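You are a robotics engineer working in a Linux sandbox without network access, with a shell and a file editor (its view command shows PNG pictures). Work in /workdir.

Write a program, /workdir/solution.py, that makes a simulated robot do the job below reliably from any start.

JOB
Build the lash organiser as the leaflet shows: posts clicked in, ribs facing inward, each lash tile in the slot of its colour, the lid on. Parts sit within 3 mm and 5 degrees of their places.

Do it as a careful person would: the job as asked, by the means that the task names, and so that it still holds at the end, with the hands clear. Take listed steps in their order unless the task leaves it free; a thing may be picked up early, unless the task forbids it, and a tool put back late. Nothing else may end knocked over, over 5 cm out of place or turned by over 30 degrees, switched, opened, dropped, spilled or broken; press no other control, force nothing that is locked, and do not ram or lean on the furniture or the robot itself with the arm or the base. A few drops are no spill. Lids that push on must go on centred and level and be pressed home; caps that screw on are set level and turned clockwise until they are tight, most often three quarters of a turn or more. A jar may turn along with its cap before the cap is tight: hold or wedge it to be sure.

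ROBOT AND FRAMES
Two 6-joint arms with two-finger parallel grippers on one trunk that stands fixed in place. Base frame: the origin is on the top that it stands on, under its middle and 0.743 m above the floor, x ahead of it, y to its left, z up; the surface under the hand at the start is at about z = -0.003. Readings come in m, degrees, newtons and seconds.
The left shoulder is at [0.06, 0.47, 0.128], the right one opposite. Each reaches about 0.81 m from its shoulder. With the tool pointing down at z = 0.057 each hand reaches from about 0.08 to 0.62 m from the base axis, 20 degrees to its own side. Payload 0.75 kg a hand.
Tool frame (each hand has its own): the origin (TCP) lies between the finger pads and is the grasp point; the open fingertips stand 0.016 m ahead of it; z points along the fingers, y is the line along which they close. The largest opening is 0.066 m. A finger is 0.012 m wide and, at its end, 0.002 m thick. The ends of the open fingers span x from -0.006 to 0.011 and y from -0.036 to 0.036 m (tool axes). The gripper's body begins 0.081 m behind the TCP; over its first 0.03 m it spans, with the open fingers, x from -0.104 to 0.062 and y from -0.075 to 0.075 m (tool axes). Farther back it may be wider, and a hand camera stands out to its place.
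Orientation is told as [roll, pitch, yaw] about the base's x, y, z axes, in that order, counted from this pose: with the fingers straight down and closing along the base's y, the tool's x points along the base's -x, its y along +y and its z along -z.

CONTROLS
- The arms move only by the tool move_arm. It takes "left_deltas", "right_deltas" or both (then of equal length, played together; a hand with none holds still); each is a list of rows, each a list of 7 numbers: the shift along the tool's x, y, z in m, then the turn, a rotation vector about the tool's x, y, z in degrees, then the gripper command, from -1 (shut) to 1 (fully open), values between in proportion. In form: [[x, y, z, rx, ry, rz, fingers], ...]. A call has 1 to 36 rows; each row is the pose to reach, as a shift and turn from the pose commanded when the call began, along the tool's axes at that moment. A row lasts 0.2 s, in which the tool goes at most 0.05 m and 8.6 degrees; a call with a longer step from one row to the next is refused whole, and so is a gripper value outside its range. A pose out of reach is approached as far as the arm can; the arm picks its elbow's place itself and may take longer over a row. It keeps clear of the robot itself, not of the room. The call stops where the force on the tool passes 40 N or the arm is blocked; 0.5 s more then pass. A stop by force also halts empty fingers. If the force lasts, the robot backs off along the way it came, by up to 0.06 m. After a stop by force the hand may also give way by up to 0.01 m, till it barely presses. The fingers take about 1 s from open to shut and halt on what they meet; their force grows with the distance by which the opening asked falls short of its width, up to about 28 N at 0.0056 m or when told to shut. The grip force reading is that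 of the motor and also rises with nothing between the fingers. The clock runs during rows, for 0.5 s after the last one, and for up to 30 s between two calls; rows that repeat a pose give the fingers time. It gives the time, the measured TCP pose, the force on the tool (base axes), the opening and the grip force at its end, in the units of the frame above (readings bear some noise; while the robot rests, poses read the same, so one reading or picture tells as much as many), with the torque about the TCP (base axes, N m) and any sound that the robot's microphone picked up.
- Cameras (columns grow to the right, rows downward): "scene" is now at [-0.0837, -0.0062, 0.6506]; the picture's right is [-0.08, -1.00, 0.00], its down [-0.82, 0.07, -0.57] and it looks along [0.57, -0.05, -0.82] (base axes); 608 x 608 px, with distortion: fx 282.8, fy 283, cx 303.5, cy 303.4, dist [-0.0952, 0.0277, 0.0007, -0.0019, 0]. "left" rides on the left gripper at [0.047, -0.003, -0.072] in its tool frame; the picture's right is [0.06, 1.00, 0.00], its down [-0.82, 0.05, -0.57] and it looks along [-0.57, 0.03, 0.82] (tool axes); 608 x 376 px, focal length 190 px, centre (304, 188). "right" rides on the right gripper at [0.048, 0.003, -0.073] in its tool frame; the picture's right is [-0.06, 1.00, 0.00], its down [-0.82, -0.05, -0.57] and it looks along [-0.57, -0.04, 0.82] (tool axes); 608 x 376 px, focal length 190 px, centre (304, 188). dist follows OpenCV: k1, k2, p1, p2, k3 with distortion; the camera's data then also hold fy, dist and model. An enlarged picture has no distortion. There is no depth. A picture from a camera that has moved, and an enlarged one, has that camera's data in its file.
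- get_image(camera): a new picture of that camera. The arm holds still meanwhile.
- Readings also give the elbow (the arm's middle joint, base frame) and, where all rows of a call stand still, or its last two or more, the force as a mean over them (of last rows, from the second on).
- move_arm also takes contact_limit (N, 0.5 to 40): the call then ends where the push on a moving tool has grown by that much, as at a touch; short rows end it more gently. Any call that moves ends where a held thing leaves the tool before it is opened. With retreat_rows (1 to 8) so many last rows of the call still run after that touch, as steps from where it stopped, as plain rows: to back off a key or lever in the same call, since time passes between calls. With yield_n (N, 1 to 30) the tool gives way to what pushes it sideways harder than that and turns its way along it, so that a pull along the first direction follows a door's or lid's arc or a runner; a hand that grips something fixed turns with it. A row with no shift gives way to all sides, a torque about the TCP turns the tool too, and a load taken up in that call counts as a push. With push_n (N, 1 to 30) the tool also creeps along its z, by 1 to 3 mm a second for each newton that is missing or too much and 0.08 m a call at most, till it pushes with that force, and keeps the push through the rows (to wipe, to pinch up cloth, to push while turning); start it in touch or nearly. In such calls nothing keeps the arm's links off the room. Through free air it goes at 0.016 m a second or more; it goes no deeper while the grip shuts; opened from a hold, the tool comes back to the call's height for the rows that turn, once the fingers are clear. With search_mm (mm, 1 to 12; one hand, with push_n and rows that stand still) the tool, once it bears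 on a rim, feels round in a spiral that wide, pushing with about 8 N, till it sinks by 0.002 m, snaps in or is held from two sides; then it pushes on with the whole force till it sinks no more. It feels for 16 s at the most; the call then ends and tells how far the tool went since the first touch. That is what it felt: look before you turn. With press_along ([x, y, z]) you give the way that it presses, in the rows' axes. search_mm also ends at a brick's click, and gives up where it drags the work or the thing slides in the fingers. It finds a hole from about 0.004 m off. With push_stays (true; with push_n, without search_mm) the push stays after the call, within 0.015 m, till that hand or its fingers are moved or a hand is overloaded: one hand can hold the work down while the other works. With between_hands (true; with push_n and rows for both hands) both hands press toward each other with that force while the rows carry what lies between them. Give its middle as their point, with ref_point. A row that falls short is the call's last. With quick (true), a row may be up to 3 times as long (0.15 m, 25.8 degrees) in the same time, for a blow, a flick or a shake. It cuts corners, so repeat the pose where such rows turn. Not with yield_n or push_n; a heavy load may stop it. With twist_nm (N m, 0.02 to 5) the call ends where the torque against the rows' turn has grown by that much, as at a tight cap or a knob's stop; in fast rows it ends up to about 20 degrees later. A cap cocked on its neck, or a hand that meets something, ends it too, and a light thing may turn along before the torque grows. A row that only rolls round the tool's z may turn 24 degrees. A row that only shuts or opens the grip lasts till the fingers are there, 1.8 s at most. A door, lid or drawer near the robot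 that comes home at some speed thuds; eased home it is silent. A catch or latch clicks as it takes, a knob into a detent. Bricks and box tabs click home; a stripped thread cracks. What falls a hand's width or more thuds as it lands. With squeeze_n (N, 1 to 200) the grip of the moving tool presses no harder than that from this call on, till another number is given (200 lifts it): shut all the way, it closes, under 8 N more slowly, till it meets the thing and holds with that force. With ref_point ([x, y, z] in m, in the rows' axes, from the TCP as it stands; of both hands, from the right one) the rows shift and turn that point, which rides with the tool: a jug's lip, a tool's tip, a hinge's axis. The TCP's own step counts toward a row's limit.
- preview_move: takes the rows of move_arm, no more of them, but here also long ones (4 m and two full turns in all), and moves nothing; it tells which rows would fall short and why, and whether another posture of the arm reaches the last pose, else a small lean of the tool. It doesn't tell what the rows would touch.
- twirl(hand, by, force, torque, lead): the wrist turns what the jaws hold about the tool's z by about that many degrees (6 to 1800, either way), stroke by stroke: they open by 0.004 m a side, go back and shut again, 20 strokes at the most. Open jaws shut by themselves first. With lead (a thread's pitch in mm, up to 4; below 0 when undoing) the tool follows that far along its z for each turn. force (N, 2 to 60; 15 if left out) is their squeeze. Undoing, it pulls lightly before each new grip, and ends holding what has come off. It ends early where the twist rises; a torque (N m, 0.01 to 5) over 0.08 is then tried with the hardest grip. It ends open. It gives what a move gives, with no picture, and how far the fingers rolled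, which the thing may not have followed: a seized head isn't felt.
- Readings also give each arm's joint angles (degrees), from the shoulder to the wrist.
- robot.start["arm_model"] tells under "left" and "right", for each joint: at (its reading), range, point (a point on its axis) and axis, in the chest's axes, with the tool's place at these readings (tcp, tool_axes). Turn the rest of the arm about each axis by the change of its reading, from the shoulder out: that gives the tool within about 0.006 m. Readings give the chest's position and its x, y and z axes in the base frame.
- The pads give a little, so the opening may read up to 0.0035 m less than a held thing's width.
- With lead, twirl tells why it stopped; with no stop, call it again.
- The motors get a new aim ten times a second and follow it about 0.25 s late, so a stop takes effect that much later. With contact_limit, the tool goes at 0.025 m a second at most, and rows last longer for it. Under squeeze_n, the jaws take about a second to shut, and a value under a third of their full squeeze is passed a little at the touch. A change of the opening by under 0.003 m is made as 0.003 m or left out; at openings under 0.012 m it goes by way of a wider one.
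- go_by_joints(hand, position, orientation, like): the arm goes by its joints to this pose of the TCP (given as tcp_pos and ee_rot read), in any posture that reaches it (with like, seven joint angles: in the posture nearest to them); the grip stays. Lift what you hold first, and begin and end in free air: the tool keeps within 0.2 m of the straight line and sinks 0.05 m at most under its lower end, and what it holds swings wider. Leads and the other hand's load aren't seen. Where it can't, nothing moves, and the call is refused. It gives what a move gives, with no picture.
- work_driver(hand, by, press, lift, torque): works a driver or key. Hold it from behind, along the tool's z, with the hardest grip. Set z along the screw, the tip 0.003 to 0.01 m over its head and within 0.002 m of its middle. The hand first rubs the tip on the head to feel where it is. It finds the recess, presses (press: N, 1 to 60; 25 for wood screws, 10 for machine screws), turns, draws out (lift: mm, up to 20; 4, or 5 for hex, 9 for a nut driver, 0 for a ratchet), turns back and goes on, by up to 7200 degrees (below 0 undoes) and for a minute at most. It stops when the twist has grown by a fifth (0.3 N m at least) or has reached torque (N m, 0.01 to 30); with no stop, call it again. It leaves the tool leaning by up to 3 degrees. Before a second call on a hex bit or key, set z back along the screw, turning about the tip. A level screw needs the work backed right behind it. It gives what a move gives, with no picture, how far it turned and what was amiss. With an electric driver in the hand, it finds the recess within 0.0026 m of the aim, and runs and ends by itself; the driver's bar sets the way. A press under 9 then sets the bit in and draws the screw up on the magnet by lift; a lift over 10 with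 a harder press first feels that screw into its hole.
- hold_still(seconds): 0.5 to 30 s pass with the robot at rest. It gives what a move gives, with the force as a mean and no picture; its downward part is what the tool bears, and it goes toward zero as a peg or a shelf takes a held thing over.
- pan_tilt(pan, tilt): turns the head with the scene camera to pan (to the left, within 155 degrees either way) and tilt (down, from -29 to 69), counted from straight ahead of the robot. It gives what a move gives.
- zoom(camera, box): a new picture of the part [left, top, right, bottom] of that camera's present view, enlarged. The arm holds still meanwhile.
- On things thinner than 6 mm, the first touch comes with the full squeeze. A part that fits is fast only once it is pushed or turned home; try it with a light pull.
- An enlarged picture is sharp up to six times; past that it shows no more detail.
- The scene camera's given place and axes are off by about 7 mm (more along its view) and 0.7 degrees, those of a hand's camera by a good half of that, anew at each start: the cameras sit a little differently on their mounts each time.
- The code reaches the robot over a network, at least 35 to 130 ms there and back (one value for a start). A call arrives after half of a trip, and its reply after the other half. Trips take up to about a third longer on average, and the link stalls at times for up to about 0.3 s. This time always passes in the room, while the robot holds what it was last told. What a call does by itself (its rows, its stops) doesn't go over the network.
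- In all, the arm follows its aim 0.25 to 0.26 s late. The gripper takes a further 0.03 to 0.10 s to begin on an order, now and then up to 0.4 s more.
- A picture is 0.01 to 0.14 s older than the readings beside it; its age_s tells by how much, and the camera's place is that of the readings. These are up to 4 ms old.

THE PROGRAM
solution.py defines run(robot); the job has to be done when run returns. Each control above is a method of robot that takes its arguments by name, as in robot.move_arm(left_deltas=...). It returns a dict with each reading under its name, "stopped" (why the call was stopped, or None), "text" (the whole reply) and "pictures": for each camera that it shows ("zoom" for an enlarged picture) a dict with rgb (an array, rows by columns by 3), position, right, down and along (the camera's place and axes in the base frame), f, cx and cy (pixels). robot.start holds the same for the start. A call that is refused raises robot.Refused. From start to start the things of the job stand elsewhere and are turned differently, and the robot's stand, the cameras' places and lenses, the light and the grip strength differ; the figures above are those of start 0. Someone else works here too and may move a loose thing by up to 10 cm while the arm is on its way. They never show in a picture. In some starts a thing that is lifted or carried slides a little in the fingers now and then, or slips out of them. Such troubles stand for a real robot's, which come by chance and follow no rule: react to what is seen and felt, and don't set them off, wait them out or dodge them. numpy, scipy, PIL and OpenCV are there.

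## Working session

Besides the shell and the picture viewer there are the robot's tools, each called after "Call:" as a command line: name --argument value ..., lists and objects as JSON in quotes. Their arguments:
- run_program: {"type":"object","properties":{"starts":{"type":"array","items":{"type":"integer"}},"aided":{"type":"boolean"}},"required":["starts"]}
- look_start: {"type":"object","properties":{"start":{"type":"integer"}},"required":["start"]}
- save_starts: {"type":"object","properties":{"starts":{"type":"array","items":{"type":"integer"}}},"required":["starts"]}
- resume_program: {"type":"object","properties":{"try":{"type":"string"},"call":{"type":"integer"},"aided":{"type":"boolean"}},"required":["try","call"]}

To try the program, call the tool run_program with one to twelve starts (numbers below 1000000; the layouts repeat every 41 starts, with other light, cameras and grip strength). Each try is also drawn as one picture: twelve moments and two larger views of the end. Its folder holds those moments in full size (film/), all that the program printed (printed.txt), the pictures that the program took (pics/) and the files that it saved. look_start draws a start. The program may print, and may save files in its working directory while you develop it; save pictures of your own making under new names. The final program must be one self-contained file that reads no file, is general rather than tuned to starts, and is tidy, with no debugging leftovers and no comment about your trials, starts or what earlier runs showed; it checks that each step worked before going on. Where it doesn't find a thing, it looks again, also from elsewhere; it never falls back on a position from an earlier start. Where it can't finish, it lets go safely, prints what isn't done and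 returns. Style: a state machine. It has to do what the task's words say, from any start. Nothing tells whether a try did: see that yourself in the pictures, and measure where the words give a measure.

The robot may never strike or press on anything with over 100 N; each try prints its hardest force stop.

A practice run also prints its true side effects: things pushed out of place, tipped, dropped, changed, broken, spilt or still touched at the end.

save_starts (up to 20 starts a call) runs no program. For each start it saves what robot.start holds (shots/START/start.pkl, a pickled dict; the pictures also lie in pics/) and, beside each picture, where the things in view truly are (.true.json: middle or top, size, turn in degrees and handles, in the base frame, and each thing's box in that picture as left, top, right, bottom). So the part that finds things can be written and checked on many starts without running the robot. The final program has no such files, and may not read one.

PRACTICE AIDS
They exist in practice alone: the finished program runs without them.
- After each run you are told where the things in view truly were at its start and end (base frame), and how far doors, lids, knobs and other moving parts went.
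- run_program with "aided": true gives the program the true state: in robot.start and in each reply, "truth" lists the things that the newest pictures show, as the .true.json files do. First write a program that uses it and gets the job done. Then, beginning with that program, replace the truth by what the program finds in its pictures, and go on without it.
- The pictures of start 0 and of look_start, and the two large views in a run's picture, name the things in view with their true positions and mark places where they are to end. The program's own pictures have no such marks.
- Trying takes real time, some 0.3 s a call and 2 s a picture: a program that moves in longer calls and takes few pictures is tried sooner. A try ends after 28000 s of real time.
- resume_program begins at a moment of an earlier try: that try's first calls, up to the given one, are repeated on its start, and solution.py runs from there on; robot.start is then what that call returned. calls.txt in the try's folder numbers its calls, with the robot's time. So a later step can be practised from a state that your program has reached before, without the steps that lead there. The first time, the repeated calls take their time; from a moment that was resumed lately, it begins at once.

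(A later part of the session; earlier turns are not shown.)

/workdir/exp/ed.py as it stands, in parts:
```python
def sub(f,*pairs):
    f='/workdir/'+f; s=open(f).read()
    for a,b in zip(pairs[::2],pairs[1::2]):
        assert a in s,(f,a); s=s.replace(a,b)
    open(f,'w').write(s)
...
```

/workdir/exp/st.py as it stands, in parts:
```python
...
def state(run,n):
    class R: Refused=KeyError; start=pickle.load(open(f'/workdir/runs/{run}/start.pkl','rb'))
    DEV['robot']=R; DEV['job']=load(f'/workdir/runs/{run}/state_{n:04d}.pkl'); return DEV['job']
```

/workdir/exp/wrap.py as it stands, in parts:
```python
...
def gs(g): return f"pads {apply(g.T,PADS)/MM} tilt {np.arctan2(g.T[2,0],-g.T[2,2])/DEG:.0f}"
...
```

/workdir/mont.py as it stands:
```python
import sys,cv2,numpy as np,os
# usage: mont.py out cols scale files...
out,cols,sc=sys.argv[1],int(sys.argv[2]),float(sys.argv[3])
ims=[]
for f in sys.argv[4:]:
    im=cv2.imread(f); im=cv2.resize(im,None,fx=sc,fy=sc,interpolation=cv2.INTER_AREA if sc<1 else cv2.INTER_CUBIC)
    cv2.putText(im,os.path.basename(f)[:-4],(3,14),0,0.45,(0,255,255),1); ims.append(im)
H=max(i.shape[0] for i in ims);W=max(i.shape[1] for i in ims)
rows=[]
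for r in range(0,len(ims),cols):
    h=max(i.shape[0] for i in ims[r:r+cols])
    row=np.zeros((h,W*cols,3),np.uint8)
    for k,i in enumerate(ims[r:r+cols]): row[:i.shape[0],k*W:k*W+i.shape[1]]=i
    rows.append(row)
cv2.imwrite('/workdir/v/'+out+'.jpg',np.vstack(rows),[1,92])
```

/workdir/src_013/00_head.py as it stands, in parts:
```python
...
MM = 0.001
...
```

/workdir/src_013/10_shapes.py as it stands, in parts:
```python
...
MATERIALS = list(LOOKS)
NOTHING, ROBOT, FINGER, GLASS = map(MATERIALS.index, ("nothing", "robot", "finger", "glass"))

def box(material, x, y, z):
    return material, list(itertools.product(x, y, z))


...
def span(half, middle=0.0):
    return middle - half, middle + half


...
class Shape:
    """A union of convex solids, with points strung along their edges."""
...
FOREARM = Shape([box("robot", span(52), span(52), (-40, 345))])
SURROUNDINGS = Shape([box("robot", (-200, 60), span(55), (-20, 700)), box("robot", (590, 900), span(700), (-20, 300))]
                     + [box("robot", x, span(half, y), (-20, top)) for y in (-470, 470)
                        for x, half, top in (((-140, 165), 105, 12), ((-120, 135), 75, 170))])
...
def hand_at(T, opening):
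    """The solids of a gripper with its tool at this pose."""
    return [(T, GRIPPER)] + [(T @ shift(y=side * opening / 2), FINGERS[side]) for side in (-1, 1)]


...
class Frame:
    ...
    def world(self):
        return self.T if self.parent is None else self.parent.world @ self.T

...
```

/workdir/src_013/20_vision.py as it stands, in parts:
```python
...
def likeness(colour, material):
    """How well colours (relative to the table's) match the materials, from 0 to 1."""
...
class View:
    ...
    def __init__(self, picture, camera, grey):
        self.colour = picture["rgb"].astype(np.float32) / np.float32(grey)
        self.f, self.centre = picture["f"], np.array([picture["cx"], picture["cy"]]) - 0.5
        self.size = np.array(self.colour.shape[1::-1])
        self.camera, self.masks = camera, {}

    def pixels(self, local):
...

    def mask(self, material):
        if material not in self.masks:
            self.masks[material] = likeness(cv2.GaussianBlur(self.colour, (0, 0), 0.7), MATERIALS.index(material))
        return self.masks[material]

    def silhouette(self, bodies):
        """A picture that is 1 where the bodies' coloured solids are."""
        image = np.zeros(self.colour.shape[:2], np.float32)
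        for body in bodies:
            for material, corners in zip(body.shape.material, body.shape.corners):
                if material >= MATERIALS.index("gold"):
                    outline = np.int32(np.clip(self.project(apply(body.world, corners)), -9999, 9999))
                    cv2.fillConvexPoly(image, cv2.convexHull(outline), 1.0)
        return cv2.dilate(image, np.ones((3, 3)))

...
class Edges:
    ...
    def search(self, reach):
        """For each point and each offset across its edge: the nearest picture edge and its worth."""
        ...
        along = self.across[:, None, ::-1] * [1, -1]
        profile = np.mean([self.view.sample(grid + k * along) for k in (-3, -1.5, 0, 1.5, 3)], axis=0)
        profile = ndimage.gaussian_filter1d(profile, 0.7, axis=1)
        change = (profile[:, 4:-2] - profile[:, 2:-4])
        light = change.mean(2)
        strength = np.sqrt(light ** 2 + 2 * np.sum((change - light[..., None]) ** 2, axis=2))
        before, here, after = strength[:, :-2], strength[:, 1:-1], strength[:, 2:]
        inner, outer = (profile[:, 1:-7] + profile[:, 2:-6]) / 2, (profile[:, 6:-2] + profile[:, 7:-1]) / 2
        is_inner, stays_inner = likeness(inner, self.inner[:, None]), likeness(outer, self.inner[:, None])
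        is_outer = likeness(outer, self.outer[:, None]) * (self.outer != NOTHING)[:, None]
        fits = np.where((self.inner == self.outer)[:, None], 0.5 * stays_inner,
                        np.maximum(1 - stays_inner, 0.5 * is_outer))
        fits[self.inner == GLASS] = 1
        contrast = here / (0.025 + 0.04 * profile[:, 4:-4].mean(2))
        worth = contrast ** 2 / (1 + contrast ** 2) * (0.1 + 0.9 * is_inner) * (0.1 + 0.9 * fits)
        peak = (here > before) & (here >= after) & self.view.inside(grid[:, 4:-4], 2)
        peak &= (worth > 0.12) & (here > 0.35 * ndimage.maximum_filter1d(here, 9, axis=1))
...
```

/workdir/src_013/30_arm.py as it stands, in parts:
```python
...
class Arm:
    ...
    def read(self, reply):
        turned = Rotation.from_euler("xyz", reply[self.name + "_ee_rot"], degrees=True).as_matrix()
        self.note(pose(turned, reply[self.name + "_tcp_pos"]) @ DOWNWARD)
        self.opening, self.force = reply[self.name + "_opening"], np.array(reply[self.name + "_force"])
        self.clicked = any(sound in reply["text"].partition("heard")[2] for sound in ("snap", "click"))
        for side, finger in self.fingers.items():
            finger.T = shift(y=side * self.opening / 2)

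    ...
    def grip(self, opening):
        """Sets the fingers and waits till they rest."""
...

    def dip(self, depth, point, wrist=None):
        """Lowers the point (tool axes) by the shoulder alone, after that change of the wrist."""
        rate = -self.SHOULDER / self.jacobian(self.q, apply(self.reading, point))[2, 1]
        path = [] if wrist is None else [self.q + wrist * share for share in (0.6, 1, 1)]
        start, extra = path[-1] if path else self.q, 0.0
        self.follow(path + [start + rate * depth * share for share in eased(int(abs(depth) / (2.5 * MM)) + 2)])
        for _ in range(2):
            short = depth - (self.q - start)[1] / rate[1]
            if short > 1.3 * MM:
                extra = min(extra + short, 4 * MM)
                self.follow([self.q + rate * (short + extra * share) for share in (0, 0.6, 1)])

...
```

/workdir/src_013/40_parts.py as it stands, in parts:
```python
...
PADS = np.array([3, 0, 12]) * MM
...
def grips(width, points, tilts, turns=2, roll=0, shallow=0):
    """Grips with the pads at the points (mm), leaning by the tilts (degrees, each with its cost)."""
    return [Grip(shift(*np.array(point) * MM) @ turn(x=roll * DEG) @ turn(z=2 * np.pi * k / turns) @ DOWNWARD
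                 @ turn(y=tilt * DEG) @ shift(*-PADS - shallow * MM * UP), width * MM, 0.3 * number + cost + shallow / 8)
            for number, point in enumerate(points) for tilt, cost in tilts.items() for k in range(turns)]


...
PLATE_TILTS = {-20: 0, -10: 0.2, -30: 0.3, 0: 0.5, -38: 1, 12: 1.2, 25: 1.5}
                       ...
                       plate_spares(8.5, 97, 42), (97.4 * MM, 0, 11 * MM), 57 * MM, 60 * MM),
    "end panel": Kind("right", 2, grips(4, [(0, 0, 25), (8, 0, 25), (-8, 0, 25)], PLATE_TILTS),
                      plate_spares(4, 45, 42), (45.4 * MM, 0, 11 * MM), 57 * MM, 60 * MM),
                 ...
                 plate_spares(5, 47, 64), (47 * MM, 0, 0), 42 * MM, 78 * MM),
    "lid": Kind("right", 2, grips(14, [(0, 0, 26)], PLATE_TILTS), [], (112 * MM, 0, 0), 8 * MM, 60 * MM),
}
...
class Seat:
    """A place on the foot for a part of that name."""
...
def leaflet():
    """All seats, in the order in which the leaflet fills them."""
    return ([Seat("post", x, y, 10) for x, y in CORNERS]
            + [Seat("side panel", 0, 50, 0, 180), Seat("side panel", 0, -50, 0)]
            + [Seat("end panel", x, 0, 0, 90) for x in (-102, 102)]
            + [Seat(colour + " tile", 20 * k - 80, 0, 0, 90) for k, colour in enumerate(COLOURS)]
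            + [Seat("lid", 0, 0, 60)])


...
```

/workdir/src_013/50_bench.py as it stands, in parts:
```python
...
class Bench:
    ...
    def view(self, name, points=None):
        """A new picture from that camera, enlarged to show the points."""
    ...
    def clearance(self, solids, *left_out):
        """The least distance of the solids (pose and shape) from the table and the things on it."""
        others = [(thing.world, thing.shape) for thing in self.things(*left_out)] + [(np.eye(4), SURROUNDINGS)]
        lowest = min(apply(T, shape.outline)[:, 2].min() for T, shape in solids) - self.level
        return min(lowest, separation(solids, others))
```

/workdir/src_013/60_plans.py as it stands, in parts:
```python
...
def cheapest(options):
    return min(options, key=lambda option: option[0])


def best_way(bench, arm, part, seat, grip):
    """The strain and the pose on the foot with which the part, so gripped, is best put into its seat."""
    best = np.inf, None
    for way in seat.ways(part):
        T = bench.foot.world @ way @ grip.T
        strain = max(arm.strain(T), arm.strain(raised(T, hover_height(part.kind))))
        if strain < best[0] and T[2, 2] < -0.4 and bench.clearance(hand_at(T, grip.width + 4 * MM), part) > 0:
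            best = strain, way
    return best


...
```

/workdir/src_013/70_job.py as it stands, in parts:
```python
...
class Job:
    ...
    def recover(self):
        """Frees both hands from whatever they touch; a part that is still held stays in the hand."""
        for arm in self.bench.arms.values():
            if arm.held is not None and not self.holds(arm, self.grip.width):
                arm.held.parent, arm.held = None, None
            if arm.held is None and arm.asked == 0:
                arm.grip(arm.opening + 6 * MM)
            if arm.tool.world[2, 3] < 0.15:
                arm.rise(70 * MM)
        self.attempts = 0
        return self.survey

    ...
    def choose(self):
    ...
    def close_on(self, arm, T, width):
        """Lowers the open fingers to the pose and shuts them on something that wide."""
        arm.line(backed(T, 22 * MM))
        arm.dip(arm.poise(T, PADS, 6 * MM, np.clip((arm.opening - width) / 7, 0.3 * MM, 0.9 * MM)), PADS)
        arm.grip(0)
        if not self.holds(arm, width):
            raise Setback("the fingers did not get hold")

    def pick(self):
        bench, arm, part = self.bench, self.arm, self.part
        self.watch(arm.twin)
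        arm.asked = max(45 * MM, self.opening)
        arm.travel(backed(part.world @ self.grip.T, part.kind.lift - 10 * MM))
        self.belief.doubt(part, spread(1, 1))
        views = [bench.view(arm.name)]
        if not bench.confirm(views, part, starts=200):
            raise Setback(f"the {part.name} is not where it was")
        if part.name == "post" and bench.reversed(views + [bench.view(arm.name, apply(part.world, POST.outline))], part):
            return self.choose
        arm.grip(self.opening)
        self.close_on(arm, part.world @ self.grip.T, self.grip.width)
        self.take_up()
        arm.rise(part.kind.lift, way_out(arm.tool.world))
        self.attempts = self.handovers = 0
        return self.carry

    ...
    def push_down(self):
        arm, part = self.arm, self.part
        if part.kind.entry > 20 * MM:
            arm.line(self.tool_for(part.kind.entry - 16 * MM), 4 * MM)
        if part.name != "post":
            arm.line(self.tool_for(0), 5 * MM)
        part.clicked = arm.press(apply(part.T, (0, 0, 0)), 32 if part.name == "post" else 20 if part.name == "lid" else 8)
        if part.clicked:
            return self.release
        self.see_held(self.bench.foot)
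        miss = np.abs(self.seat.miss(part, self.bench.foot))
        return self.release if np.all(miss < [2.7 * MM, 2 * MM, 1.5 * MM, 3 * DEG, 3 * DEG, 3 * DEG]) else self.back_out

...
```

```bash
cd /workdir && cat build.py && cat exp/wrap.py && cat exp/dev.py exp/st.py exp/ed.py exp/replay.py sm lg; ls runs | tail -30; ls runs/013_start2 | head -30; df -h . | tail -1
```

```text
import sys,glob,pickle
# build.py [final] key=value ... N:key=value (for layout N only)
s=''.join(open(f).read() for f in sorted(glob.glob('/workdir/src/*.py')))
if 'final' not in sys.argv:
    opt={}; per={}
    for a in sys.argv[1:]:
        k,v=a.split('=',1); v=int(v) if v.isdigit() else v
        if ':' in k: per.setdefault(k.split(':')[0],{})[k.split(':')[1]]=v
        else: opt[k]=v
    st=lambda n:pickle.load(open(f'/workdir/shots/{n}/start.pkl','rb'))
    opt['per']=[(list(st(n)['left_tcp_pos'])+list(st(n)['right_tcp_pos']),o) for n,o in per.items()]
    s+=f'\nOPT={opt!r}\n'+open('/workdir/exp/wrap.py').read()
open('/workdir/solution.py','w').write(s); compile(s,'solution.py','exec'); print(len(s.split('\n')),'lines')


# ================================================================ DEV WRAPPER
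import pickle, time, os, sys, traceback, io
np.set_printoptions(precision=2,suppress=True,linewidth=200)
DEV=dict(n=0,log=[],fits=[],t0=time.time(),truth=None,out=None)
def P(*a):
    if DEV['out'] is None: DEV['out']=open('dev.txt','w')
    print(f"[{DEV['n']}]",*a,file=DEV['out'],flush=True)
def md(v): return np.r_[v[:3]/MM,v[3:]/DEG]
class LogRobot:
    def __init__(s,r): s.r=r; s.start=r.start; s.Refused=r.Refused
    def __getattr__(s,n):
        def f(**k):
            try: r=getattr(s.r,n)(**k)
            except s.r.Refused as e: P('REFUSED',n,e); raise
            DEV['n']+=1
            q={a:b for a,b in r.items() if a!='pictures'}; q['pictures']={c:{a:b for a,b in p.items() if a!='rgb'} for c,p in r.get('pictures',{}).items()}
            DEV['log'].append((n,k,q))
            if r.get('stopped'): P('STOPPED',r['stopped'])
            for l in r['text'].split('\n'):
                if any(w in l for w in ('sound','click','thud','heard','microph')): P('SOUND',l)
            return r
        return f
def overlay(fit,k):
    e=fit.edges[k]; im=np.clip(e.view.colour*160,0,255).astype(np.uint8)[...,::-1].copy()
    o=sum(len(x.pixels) for x in fit.edges[:k])
    for b in set(e.owner):
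        B=e.bodies[b]; m=np.flatnonzero(e.owner==b)
        for p,ok in zip(e.view.project(apply(B.world,B.shape.points[e.index[m]])),fit.borne_out[o+m]):
            cv2.circle(im,tuple(np.rint(np.clip(p,-999,9999)*8).astype(int)),6,(0,255,0) if ok else (255,0,255),-1,cv2.LINE_AA,3)
    return im
def savefit(fit,tag):
    ims=[overlay(fit,k) for k in range(len(fit.edges))]; H=max(i.shape[0] for i in ims)
    small=[i for i in ims if i.shape[0]<400]
    if len(small)==2 and len(ims)==3: ims=[cv2.resize(np.vstack(small),(492,608),interpolation=cv2.INTER_AREA)]+[i for i in ims if i.shape[0]>400]
    cv2.imwrite(f"fit_{DEV['n']:04d}_{tag}.jpg",np.hstack([np.pad(i,((0,H-i.shape[0]),(0,0),(0,0))) for i in ims]),[1,85])
    cnt={}
    for e in fit.edges:
        for b in e.owner: cnt[e.bodies[b]]=cnt.get(e.bodies[b],0)+1
    job=DEV.get('job'); key=[b for b in cnt if b is job.part or b is job.bench.foot or (cnt[b]>40 and fit.support(b)<0.45)]
    P('  fit',tag,'sup %.2f sur %.1f n %d'%(fit.support(),fit.surprise,len(fit.noise)),' '.join('%s%s:%.2f/%d'%('*'*(b is job.part),b.name,fit.support(b),cnt[b]) for b in key))
_acc,_undo=Fit.accept,Fit.undo
Fit.accept=lambda s:(savefit(s,'ok'),_acc(s))[1]
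Fit.undo=lambda s:(savefit(s,'no'),_undo(s))[1]
def spy(cls,name,after):
    f=getattr(cls,name)
    def g(s,*a,**k):
        n=DEV['n']; r=f(s,*a,**k); after(s,a,r,DEV['n']-n); return r
    g.__name__=name; setattr(cls,name,g)
def held_miss():
    j=DEV['job']
    if j.part is None or j.part.parent is None or j.bench.foot.parent is None: return ''
    if j.arm.held: return md(j.seat.miss(j.part,j.bench.foot))
    return (apply(j.arm.tool.world,PADS)-apply(j.part.world@j.grip.T,PADS))/MM if j.grip is not None else ''
spy(Arm,'poise',lambda s,a,r,n:P('  poise calls',n,'above %.1f'%(r/MM),held_miss()))
spy(Arm,'dip',lambda s,a,r,n:P('  dip',held_miss(),'F',s.force))
spy(Arm,'press',lambda s,a,r,n:P('  press',r,'calls',n,held_miss(),'F',[x[2][s.name+'_force'] for x in DEV['log'][-n-1:] if 'time' in x[2]]))
spy(Arm,'grip',lambda s,a,r,n:a[0]==0 and P('  grip %.1f'%(s.opening/MM),held_miss()))
spy(Job,'see_held',lambda s,a,r,n:P('  seen',held_miss(),'inhand',md(untwist(shift(*-PADS)@s.part.T@s.grip.T@shift(*PADS))),'open %.1f'%(s.arm.opening/MM)))
def named():
    d={k:v for k,v in globals().items() if isinstance(v,Shape)}; d.update(TILES); d.update({'F%d'%k:v for k,v in FINGERS.items()}); d.update({'K'+k:v for k,v in KINDS.items()})
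    d.update({'C'+c.__name__:c for c in (Grip,Frame,Part,Seat,Arm,Bench,Belief,Job)}); d['robot']=DEV['robot']; return d
def dump(job,f):
    ids={id(v):k for k,v in named().items()}
    class Pk(pickle.Pickler):
        def persistent_id(s,o):
            if isinstance(o,np.ndarray) and o.dtype==np.uint8: return 'rgb%d'%o.shape[0]
            return ids.get(id(o))
    with open(f,'wb') as h: Pk(h).dump(job)
def load(f):
    d=named()
    class Up(pickle.Unpickler):
        def persistent_load(s,k): return np.zeros((int(k[3:]),608,3),np.uint8) if k.startswith('rgb') else d[k]
    return Up(open(f,'rb')).load()
def gs(g): return f"pads {apply(g.T,PADS)/MM} tilt {np.arctan2(g.T[2,0],-g.T[2,2])/DEG:.0f}"
class Halt(BaseException): pass
def dev_step(s,state):
    b=s.bench; done=sum(x.part is not None for x in b.seats)
    extra=''
    if state.__name__=='choose':
        dump(s,f"state_{DEV['n']:04d}.pkl"); extra=f"done {done} foot {b.foot.world[:3,3]/MM} {yaw_of(b.foot.world)/DEG:.1f} t={time.time()-DEV['t0']:.0f} cpu={time.process_time():.0f}"
        if done>=OPT.get('until',99): P('choose',extra); raise Halt
    if state.__name__=='pick': extra=f"{s.part.name} at {s.part.world[:3,3]/MM} axis {s.part.world[:3,2]} {s.arm.name} {gs(s.grip)} open {s.opening/MM:.0f} q {np.round(s.arm.angles(s.part.world@s.grip.T)/DEG)}"
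    if state.__name__=='carry' and s.handovers: extra='after handover '+gs(s.grip)
    P(state.__name__,extra)
    if state.__name__==OPT.get('halt'): raise Halt
    if DEV['n']>OPT.get('calls',3000): raise Halt
    try: return state()
    except Exception as e: P('SETBACK',repr(e)); raise
Job.step=dev_step
def run(robot):
    r=DEV['robot']=LogRobot(robot); pickle.dump(robot.start,open('start.pkl','wb'))
    OPT.update(min(OPT.get('per',[])+[(None,{})],key=lambda p:0.012 if p[0] is None else norm(np.array(robot.start['left_tcp_pos']+robot.start['right_tcp_pos'])-p[0]))[1])
    try:
        if OPT.get('state') and robot.start['time']>1:
            job=DEV['job']=load(OPT['state']); job.run(job.choose)
        else:
            job=DEV['job']=Job(r)
            if OPT.get('first'): b=job.bench; k=OPT['first']; b.seats.insert(0,b.seats.pop(k)); b.seats[0].T[2,3]+=0.0; job.drags=99
            job.run()
    except Halt: pass
    except Exception: P(traceback.format_exc()); print(traceback.format_exc()[-600:])
    pickle.dump(DEV['log'],open('log.pkl','wb'))
    b=DEV['job'].bench; print('seated',sum(x.part is not None for x in b.seats),'calls',DEV['n'],'real %.0f'%(time.time()-DEV['t0']))
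import glob,json,pickle,sys,time,os
for _f in sorted(glob.glob('/workdir/src/*.py')): exec(compile(open(_f).read(),_f,'exec'))
np.set_printoptions(precision=2,suppress=True,linewidth=200)
def loadpic(f):
    p=json.load(open(f[:-4]+'.json')); p={k:(np.array(v) if isinstance(v,list) else v) for k,v in p.items()}
    p['rgb']=cv2.imread(f)[...,::-1].copy(); return p
def campose(p):
    u,_,vt=np.linalg.svd(np.c_[p['right'],p['down'],p['along']]); return pose(u@vt,p['position'])
def greyof(rgb):
    a=rgb.reshape(-1,3)[::7].astype(float); mx,mn=a.max(1),a.min(1)
    k=(mx-mn<0.35*mx)&(mx>95)&(mx<250)
    g=np.median(a[k],0) if k.sum()>50 else np.array([170.,160,150])
    return g.mean()*(g/g.mean())**0.7
def draw(fit,k=0,sc=1):
    e=fit.edges[k]; im=np.clip(e.view.colour*170,0,255).astype(np.uint8)[...,::-1].copy()
    im=cv2.resize(im,None,fx=sc,fy=sc,interpolation=cv2.INTER_CUBIC)
    o=sum(len(x.pixels) for x in fit.edges[:k]); ok=(fit.agreement[o:]>0.05)&(abs(fit.miss[o:])<1.5)
    for i,(b,j) in enumerate(zip(e.owner,e.index)):
        B=e.bodies[b]; p=(e.view.project(apply(B.world,B.shape.points[j]))+0.5)*sc-0.5
        cv2.circle(im,tuple(np.rint(np.clip(p,-999,9999)*8).astype(int)),7,(0,255,0) if ok[i] else (255,0,255),-1,cv2.LINE_AA,3)
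    return im
def sheet(ims,cols,name='a'):
    W=max(i.shape[1] for i in ims); rows=[]
    for r in range(0,len(ims),cols):
        row=np.zeros((max(i.shape[0] for i in ims[r:r+cols]),W*cols,3),np.uint8)
        for k,i in enumerate(ims[r:r+cols]): row[:i.shape[0],k*W:k*W+i.shape[1]]=i
        rows.append(row)
    cv2.imwrite(f'/workdir/v/{name}.jpg',np.vstack(rows),[1,90])
def runlog(d):
    """list of (call,args,reply,picture or None,last reading)"""
    log=pickle.load(open(d+'/log.pkl','rb')); fs=[f for f in sorted(glob.glob(d+'/pics/*.png')) if '/000_' not in f]; out=[]; last=None
    for n,k,r in log:
        if 'time' in r: last=r
        out.append((n,k,r,fs.pop(0) if r['pictures'] else None,last))
    return out
def dimstep(fits,build,D,names,sig=1.5):
    """Gauss-Newton step on dimensions D[names]; build(D) -> {body name: solids}"""
    V=lambda D:{k:np.vstack([np.array(c,float) for _,c in s])*MM for k,s in build(D).items()}
    V0=V(D); dV=[]
    for n in names:
        V1=V({**D,n:D[n]+0.01}); dV.append({k:(V1[k]-V0[k])/0.01 for k in V0})
    H=np.eye(len(names))/sig**2; g=np.zeros(len(names))
    for fit in fits:
        K=[]
        for e in fit.edges:
            k=np.zeros((len(e.owner),len(names)))
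            for b in set(e.owner):
                B=e.bodies[b]; m=e.owner==b
                if B.name not in V0: continue
                push=np.c_[e.across,-np.sum(e.across*e.local[:,:2],1)/e.local[:,2]]*e.view.f/e.local[:,2:]
                push=(push@e.view.camera.world[:3,:3].T@B.world[:3,:3])[m]
                en=B.shape.ends[B.shape.edge[e.index[m]]]; t=B.shape.share[e.index[m]][:,None]
                for j,d in enumerate(dV): k[m,j]=np.sum(push*(d[B.name][en[:,0]]*(1-t)+d[B.name][en[:,1]]*t),1)
            K.append(k)
        K=np.vstack(K); w=fit.agreement/1.5**2; J=fit.slopes
        A=(K.T*w)@J; H+=(K.T*w)@K-A@fit.posterior@A.T; g+=(K.T*w)@fit.miss
    C=np.linalg.inv(H); s=C@g
    for n,x in zip(names,s): D[n]=round(D[n]+x,3)
    print(' '.join(f'{n}={D[n]:.2f}({np.sqrt(C[i,i]):.2f})' for i,n in enumerate(names)))
def tcp(r,h): return pose(Rotation.from_euler('xyz',r[h+'_ee_rot'],degrees=True).as_matrix(),r[h+'_tcp_pos'])@DOWNWARD
Rot=Rotation
def truth(s): return json.load(open(f'/workdir/shots/{s}/pics/000_scene.true.json'))['things']
# helper: job=state(run,n)
exec(open('/workdir/exp/dev.py').read()); OPT={}
exec(open('/workdir/exp/wrap.py').read())
DEV['out']=sys.stdout
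def state(run,n):
    class R: Refused=KeyError; start=pickle.load(open(f'/workdir/runs/{run}/start.pkl','rb'))
    DEV['robot']=R; DEV['job']=load(f'/workdir/runs/{run}/state_{n:04d}.pkl'); return DEV['job']
def sub(f,*pairs):
    f='/workdir/'+f; s=open(f).read()
    for a,b in zip(pairs[::2],pairs[1::2]):
        assert a in s,(f,a); s=s.replace(a,b)
    open(f,'w').write(s)
def cut(f,a,b,new):
    f='/workdir/'+f; s=open(f).read(); i=s.index(a); j=s.index(b,i) if b else len(s); open(f,'w').write(s[:i]+new+s[j:])
# replay(run, hook): reruns runs/RUN/solution.py against its log; hook(G) may patch the program's globals
import glob,json,pickle,sys,os,cv2,numpy as np
def replay(run,hook,src=None):
    d='/workdir/runs/'+run; G={'__name__':'__main__'}; exec(compile(open(src or d+'/solution.py').read(),'sol','exec'),G)
    os.makedirs('/tmp/r'+run,exist_ok=True); os.chdir('/tmp/r'+run)
    log=pickle.load(open(d+'/log.pkl','rb')); fs=sorted([f for f in glob.glob(d+'/pics/*.png') if '/000_' not in f],key=lambda f:int(os.path.basename(f).split('_')[0]))
    class R:
        Refused=KeyError; start=pickle.load(open(d+'/start.pkl','rb'))
        def __getattr__(s,n):
            def f(**k):
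                if not log or log[0][0]!=n: print('replay ends',n,G['DEV']['n']); raise G['Halt']
                r=log.pop(0)[2]
                for p in r['pictures'].values(): p['rgb']=cv2.imread(fs.pop(0))[...,::-1].copy()
                return r
            return f
    G['dump']=lambda *a:None; G['savefit']=lambda *a:None
    hook(G); G['run'](R()); return G
#!/bin/bash
# sm RUNPREFIX: one line of events per run
for d in /workdir/runs/$1_*; do echo -n "$(basename $d): "; grep -E 'SETBACK|STOPPED|back_out|thud|Traceback|REFUSED|hand_over|drag|finish|push_home' $d/dev.txt | sed -E "s/SETBACK Setback//; s/STOPPED stopped in row [0-9]+ //; s/; the commanded.*//; s/SOUND heard: //; s/hand_over/H/; s/back_out/B/; s/drag/D/; s/\] /]/; s/ +$//" | tr '\n' ' '; echo; done
#!/bin/bash
# lg run from to [pattern to drop]
awk -v a=${2:-0} -v b=${3:-99999} '{n=substr($1,2)+0; if(n>=a&&n<=b)print}' /workdir/runs/$1/dev.txt | grep -Ev "${4:-^$}" | sed -E 's/ +/ /g; s/([0-9]\.[0-9])[0-9]+/\1/g; s/\[ /[/g' | cut -c1-${W:-170}
008_start15
008_start18
008_start3
008_start6
008_start8
009_start0
009_start3
010_start3
011_start0
011_start1
011_start12
011_start3
011_start6
011_start8
012_start0
012_start1
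012_start12
012_start3
012_start6
012_start8
013_start0
013_start1
013_start10
013_start2
013_start4
013_start5
013_start6
013_start7
013_start8
013_start9
calls.txt
dev.txt
film
film.png
fit_0006_ok.jpg
fit_0007_ok.jpg
fit_0009_ok.jpg
fit_0010_ok.jpg
fit_0011_ok.jpg
fit_0015_ok.jpg
fit_0018_ok.jpg
fit_0021_ok.jpg
fit_0025_ok.jpg
fit_0028_no.jpg
fit_0028_ok.jpg
fit_0031_ok.jpg
fit_0035_ok.jpg
fit_0044_ok.jpg
fit_0047_ok.jpg
fit_0050_ok.jpg
fit_0053_ok.jpg
fit_0058_ok.jpg
fit_0061_ok.jpg
fit_0075_ok.jpg
fit_0080_ok.jpg
fit_0092_ok.jpg
fit_0107_ok.jpg
fit_0120_ok.jpg
fit_0143_ok.jpg
fit_0158_ok.jpg
/dev/vda        252G  3.5G   78G   5% /
```

View /workdir/start0/pics/000_scene.png

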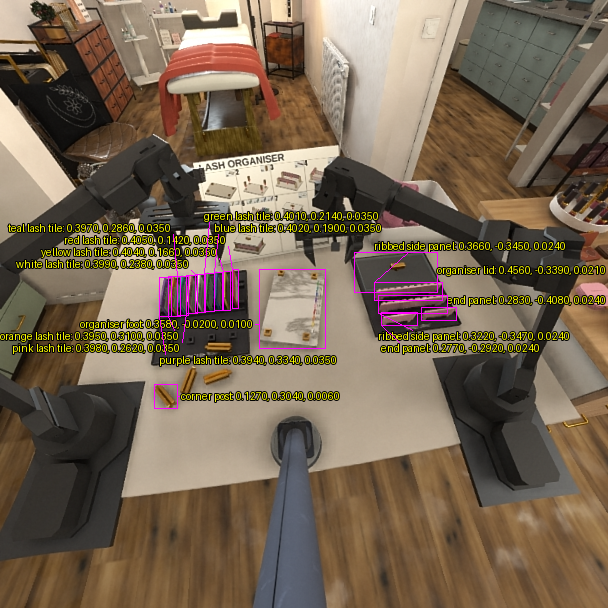

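```bash
cd /workdir && ./sm 013 | cut -c1-400; ls runs/013_start7/*no.jpg; grep -n -B3 -A1 'not where' runs/013_start7/dev.txt | cut -c1-170 | head -40
```

```text
013_start0: [31]D [47](left hand): the held thing left the tool [55]D [177]H [351]B [376]B [400]B [420]B [444]B [445]('the end panel does not go in') [478]B [505]B [527]B [550]B [573]B [574]('the end panel does not go in') [609]B [631]B [654]B [679]B [702]B [703]('the end panel does not go in') [735]B [756]B [778]B [803]B [828]B [829]('the end panel does not go in') [861]B [893]B [914]B [936]B [95
013_start1: [32]D [121]H [169]H [315]H [356]B [357]H [376]H [420]B [421]H [421]('no grip on the end panel suits its seat') [432]H [432]('no grip on the end panel suits its seat') [441]H [441]('no grip on the end panel suits its seat') [450]H [450]('no grip on the end panel suits its seat') [459]H [459]('no grip on the end panel suits its seat') [468]H [468]('no grip on the end panel suits its seat
013_start10: [44]H [89]H [130]('the post is not where it was') [181]H [468]H [486]H [752]finish 
013_start2: [32]D [69]H [151]H [205]H [303]B [774]finish 
013_start4: [31]D [102]H [687]finish 
013_start5: [43]H [88]H [136]H [187]H [360]B [382]B [403]B [423]B [444]B [445]('the end panel does not go in') [479]B [504]B [525]B [548]B [572]B [573]('the end panel does not go in') [609]B [629]B [651]B [675]B [703]B [704]('the end panel does not go in') [739]B [764]B [789]B [810]B [834]B [835]('the end panel does not go in') [870]B [890]B [912]B [936]B [959]B [960]('the end panel does not go in
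013_start6: [31]D [120]H [167]H [691]finish 
013_start7: [31]D [34]('the foot is not where it was') [43]D [59]D [81]('the post is not where it was') [94]('the post is not where it was') [107]('the post is not where it was') [120]('the post is not where it was') [133]('the post is not where it was') 
013_start8: [31]D [44](left hand): the held thing left the tool [52]D [680]B [743]finish 
013_start9: [31]D [86]H [164]H [304]B [325]B [353]B [374]B [400]B [401]('the end panel does not go in') [435]B [462]B [484]B [520]B [541]B [542]('the end panel does not go in') [579]B [601]B [623]B [646]B [667]B [668]('the end panel does not go in') [701]B [725]B [747]B [771]B [793]B [794]('the end panel does not go in') [832]B [855]B [877]B [899]B [923]B [924]('the end panel does not go in') [957
runs/013_start7/fit_0017_no.jpg
runs/013_start7/fit_0034_no.jpg
runs/013_start7/fit_0081_no.jpg
runs/013_start7/fit_0094_no.jpg
runs/013_start7/fit_0107_no.jpg
runs/013_start7/fit_0120_no.jpg
runs/013_start7/fit_0133_no.jpg
27-[31] choose done 0 foot [271.5  -44.99   5.18] 73.1 t=78 cpu=7
28-[31] drag 
29-[34]   fit no sup 0.34 sur 1.9 n 546 foot:0.00/151 panel tray:0.30/183
30:[34] SETBACK Setback('the foot is not where it was')
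31-[34] recover 
--
55-[78] choose done 0 foot [231.64 -34.56   5.41] 30.7 t=187 cpu=11
56-[78] pick post at [ 86.58 288.52  -2.95] axis [ 0.89 -0.46  0.04] left pads [ 0.  0. 42.] tilt -60 open 30 q [-58.   8. 133. -16.  64. -20.]
57-[81]   fit no sup 0.41 sur 1.7 n 223 tile tray:0.35/147 *post:0.29/55
58:[81] SETBACK Setback('the post is not where it was')
59-[81] recover 
--
66-[91] choose done 0 foot [231.61 -34.56   5.39] 30.7 t=221 cpu=14
67-[91] pick post at [ 87.17 286.84  -2.52] axis [ 0.89 -0.45  0.02] left pads [ 0.  0. 42.] tilt -60 open 30 q [-57.   9. 132. -16.  65. -20.]
68-[94]   fit no sup 0.40 sur 1.9 n 218 tile tray:0.37/141 *post:0.25/55
69:[94] SETBACK Setback('the post is not where it was')
70-[94] recover 
--
77-[104] choose done 0 foot [231.57 -34.57   5.38] 30.7 t=253 cpu=17
78-[104] pick post at [ 87.22 286.86  -2.59] axis [ 0.89 -0.45  0.03] left pads [ 0.  0. 42.] tilt -60 open 30 q [-57.   9. 132. -16.  65. -20.]
79-[107]   fit no sup 0.43 sur 1.9 n 215 tile tray:0.43/142 *post:0.22/54
80:[107] SETBACK Setback('the post is not where it was')
81-[107] recover 
--
88-[117] choose done 0 foot [231.55 -34.57   5.36] 30.7 t=285 cpu=19
89-[117] pick post at [ 87.27 286.86  -2.63] axis [ 0.89 -0.45  0.04] left pads [ 0.  0. 42.] tilt -60 open 30 q [-58.   8. 132. -16.  64. -20.]
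90-[120]   fit no sup 0.44 sur 1.9 n 220 tile tray:0.44/145 *post:0.23/53
91:[120] SETBACK Setback('the post is not where it was')
92-[120] recover 
--
99-[130] choose done 0 foot [231.52 -34.59   5.36] 30.7 t=315 cpu=22
100-[130] pick post at [ 87.27 286.89  -2.65] axis [ 0.89 -0.46  0.04] left pads [ 0.  0. 42.] tilt -60 open 30 q [-58.   8. 132. -16.  64. -20.]
101-[133]   fit no sup 0.43 sur 1.8 n 217 tile tray:0.42/143 *post:0.25/55
102:[133] SETBACK Setback('the post is not where it was')
```

```bash
cd /workdir && ls runs/013_start7/pics | sed -n 1,200p | grep -v json | tr '\n' ' ' | cut -c1-900; python3 mont.py a 1 1.6 runs/013_start7/fit_0081_no.jpg
```

```text
000_left.png 000_right.png 000_scene.png 007_zoom.png 008_zoom.png 009_zoom.png 010_zoom.png 011_zoom.png 012_zoom.png 013_zoom.png 016_left.png 017_zoom.png 020_left.png 021_zoom.png 024_left.png 025_zoom.png 030_right.png 031_zoom.png 034_right.png 035_zoom.png 038_right.png 039_zoom.png 045_right.png 049_zoom.png 050_zoom.png 051_zoom.png 052_zoom.png 053_zoom.png 054_zoom.png 055_zoom.png 059_right.png 069_zoom.png 074_zoom.png 075_zoom.png 079_left.png 088_zoom.png 091_zoom.png 097_zoom.png 098_zoom.png 102_left.png 107_zoom.png 108_zoom.png 109_zoom.png 110_zoom.png 111_zoom.png 112_zoom.png 113_zoom.png 117_left.png 123_zoom.png 124_zoom.png 125_zoom.png 126_zoom.png 127_zoom.png 128_zoom.png 129_zoom.png 133_left.png 138_zoom.png 139_zoom.png 140_zoom.png 141_zoom.png 142_zoom.png 143_zoom.png 144_zoom.png 148_left.png 153_zoom.png 154_zoom.png 155_zoom.png 156_zoom.png 157_zoom.
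```

View /workdir/v/a.jpg

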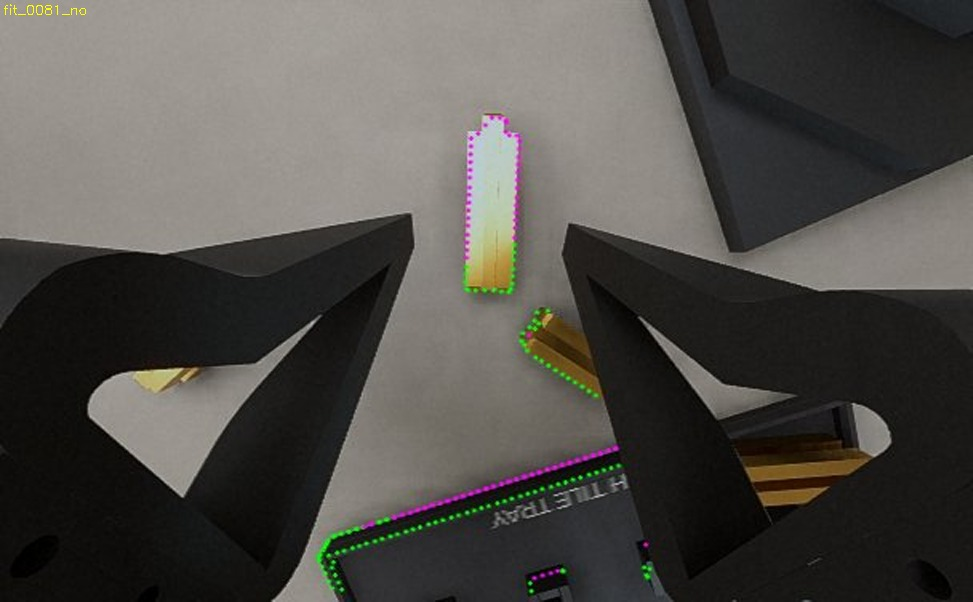

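```bash
cd /workdir && cat > /tmp/e.py <<'EOF'
exec(open('/workdir/exp/ed.py').read())
sub('src/10_shapes.py',
'NOTHING, ROBOT, FINGER, GLASS = map(MATERIALS.index, ("nothing", "robot", "finger", "glass"))',
'NOTHING, ROBOT, FINGER, GLASS, GOLD = map(MATERIALS.index, ("nothing", "robot", "finger", "glass", "gold"))',
'''SURROUNDINGS = Shape([box("robot", (-200, 60), span(55), (-20, 700)), box("robot", (590, 900), span(700), (-20, 300))]
''','''SURROUNDINGS = Shape([box("robot", (-200, 35), span(35), (-20, 700)), box("robot", span(55), span(55), (-20, 15)),
                      box("robot", (590, 900), span(700), (-20, 300))]
''')
sub('src/20_vision.py',
'''        self.camera, self.masks = camera, {}
''','''        self.camera, self.masks, self.blinding = camera, {}, 255 / np.float32(grey)
''',
'''    def mask(self, material):
''','''    def likeness(self, colour, material):
        """Like the plain likeness, but glare may be gold too."""
        glare = np.clip(((colour / self.blinding)[..., :2].min(-1) - 0.9) / 0.07, 0, 0.8)
        return np.maximum(likeness(colour, material), glare * (material == GOLD))

    def mask(self, material):
''',
'if material >= MATERIALS.index("gold"):','if material >= GOLD:',
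'is_inner, stays_inner = likeness(inner, self.inner[:, None]), likeness(outer, self.inner[:, None])',
'is_inner, stays_inner = (self.view.likeness(side, self.inner[:, None]) for side in (inner, outer))')
sub('src/30_arm.py',
'''    def dip(self, depth, point, wrist=None):''','''    def dip(self, depth, point, wrist=None, leeway=1.3 * MM):''',
'''            if short > 1.3 * MM:
                extra = min(extra + short, 4 * MM)
''','''            if short > leeway:
                extra = min(extra + 0.6 * short, 4 * MM)
''')
sub('src/40_parts.py',
'grips(4, [(0, 0, 25), (8, 0, 25), (-8, 0, 25)], PLATE_TILTS)','grips(4, [(x, 0, 27) for x in (0, 8, -8, 16, -16)], PLATE_TILTS)',
'Seat("lid", 0, 0, 60)','Seat("lid", 0, 0, 59)','(112 * MM, 0, 0), 8 * MM,','(112 * MM, 0, 0), 9 * MM,')
sub('src/60_plans.py',
'''        if strain < best[0] and T[2, 2] < -0.4 and bench.clearance(hand_at(T, grip.width + 4 * MM), part) > 0:
            best = strain, way
''','''        if strain < best[0] and T[2, 2] < -0.4:
            room = bench.clearance(hand_at(T, grip.width - MM), part) / MM
            best = cheapest([best, (strain + 0.15 * max(5 - room, 0) ** 2 if room > 0.5 else np.inf, way)])
''')
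sub('src/70_job.py',
'''0.3 * MM, 0.9 * MM)), PADS)''','''0.3 * MM, 0.9 * MM)), PADS, leeway=2.5 * MM)''',
'''        self.attempts = 0
        return self.survey''','''        self.attempts = self.handovers = 0
        return self.survey''',
'32 if part.name == "post" else 20 if part.name == "lid" else 8','32 if part.name == "post" else 12 if part.name == "lid" else 8')
EOF
python3 /tmp/e.py && cat > /tmp/t.py <<'EOF'
exec(open('/workdir/exp/st.py').read())
import re
for run in [f'013_start{k}' for k in (0,1,2,4,5,6,8,9,10)]:
    txt=open(f'/workdir/runs/{run}/dev.txt').read()
    for done in (6,7):
        m=re.search(r'\[(\d+)\] choose done %d'%done,txt)
        if not m: continue
        j=state(run,int(m.group(1))); b=j.bench
        if j.arm.held: continue
        try:
            j.choose(); s,way=best_way(b,j.arm,j.part,j.seat,j.grip)
            print(run,done,j.arm.name,gs(j.grip),'strain %.2f'%s, way is not None and 'room %.1f'%(b.clearance(hand_at(b.foot.world@way@j.grip.T,3*MM),j.part)/MM))
        except Setback as e: print(run,e)
EOF
python3 /tmp/t.py
```

```text
013_start0 6 right pads [ 8.  0. 27.] tilt -20 strain 1.05 room 9.2
013_start0 7 right pads [ 0.  0. 27.] tilt -10 strain 0.01 room 10.7
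013_start1 6 right pads [ 0.  0. 27.] tilt -10 strain 0.00 room 10.9
013_start1 7 right pads [ 0.  0. 27.] tilt -10 strain 0.00 room 10.9
013_start2 6 right pads [ 8.  0. 27.] tilt -20 strain 0.49 room 9.1
013_start2 7 right pads [ 0.  0. 27.] tilt -10 strain 0.01 room 10.9
013_start4 6 right pads [ 8.  0. 27.] tilt -20 strain 0.60 room 9.3
013_start4 7 right pads [ 0.  0. 27.] tilt -10 strain 0.01 room 10.6
013_start5 6 right pads [ 8.  0. 27.] tilt -20 strain 0.26 room 9.3
013_start5 7 right pads [16.  0. 27.] tilt -30 strain 0.09 room 5.4
013_start6 6 right pads [ 0.  0. 27.] tilt -10 strain 0.25 room 11.0
013_start6 7 right pads [ 0.  0. 27.] tilt -10 strain 0.00 room 10.7
013_start8 6 right pads [ 0.  0. 27.] tilt -10 strain 0.00 room 10.7
013_start8 7 right pads [ 0.  0. 27.] tilt -10 strain 0.00 room 10.7
013_start9 6 right pads [ 8.  0. 27.] tilt -20 strain 0.78 room 9.4
013_start10 6 right pads [ 0.  0. 27.] tilt -10 strain 0.03 room 10.9
013_start10 7 right pads [ 0.  0. 27.] tilt -10 strain 0.00 room 10.7
```

```bash
cd /workdir && python3 build.py calls=1100 && rm -rf src_014 && cp -r src src_014
```

```text
1764 lines
```

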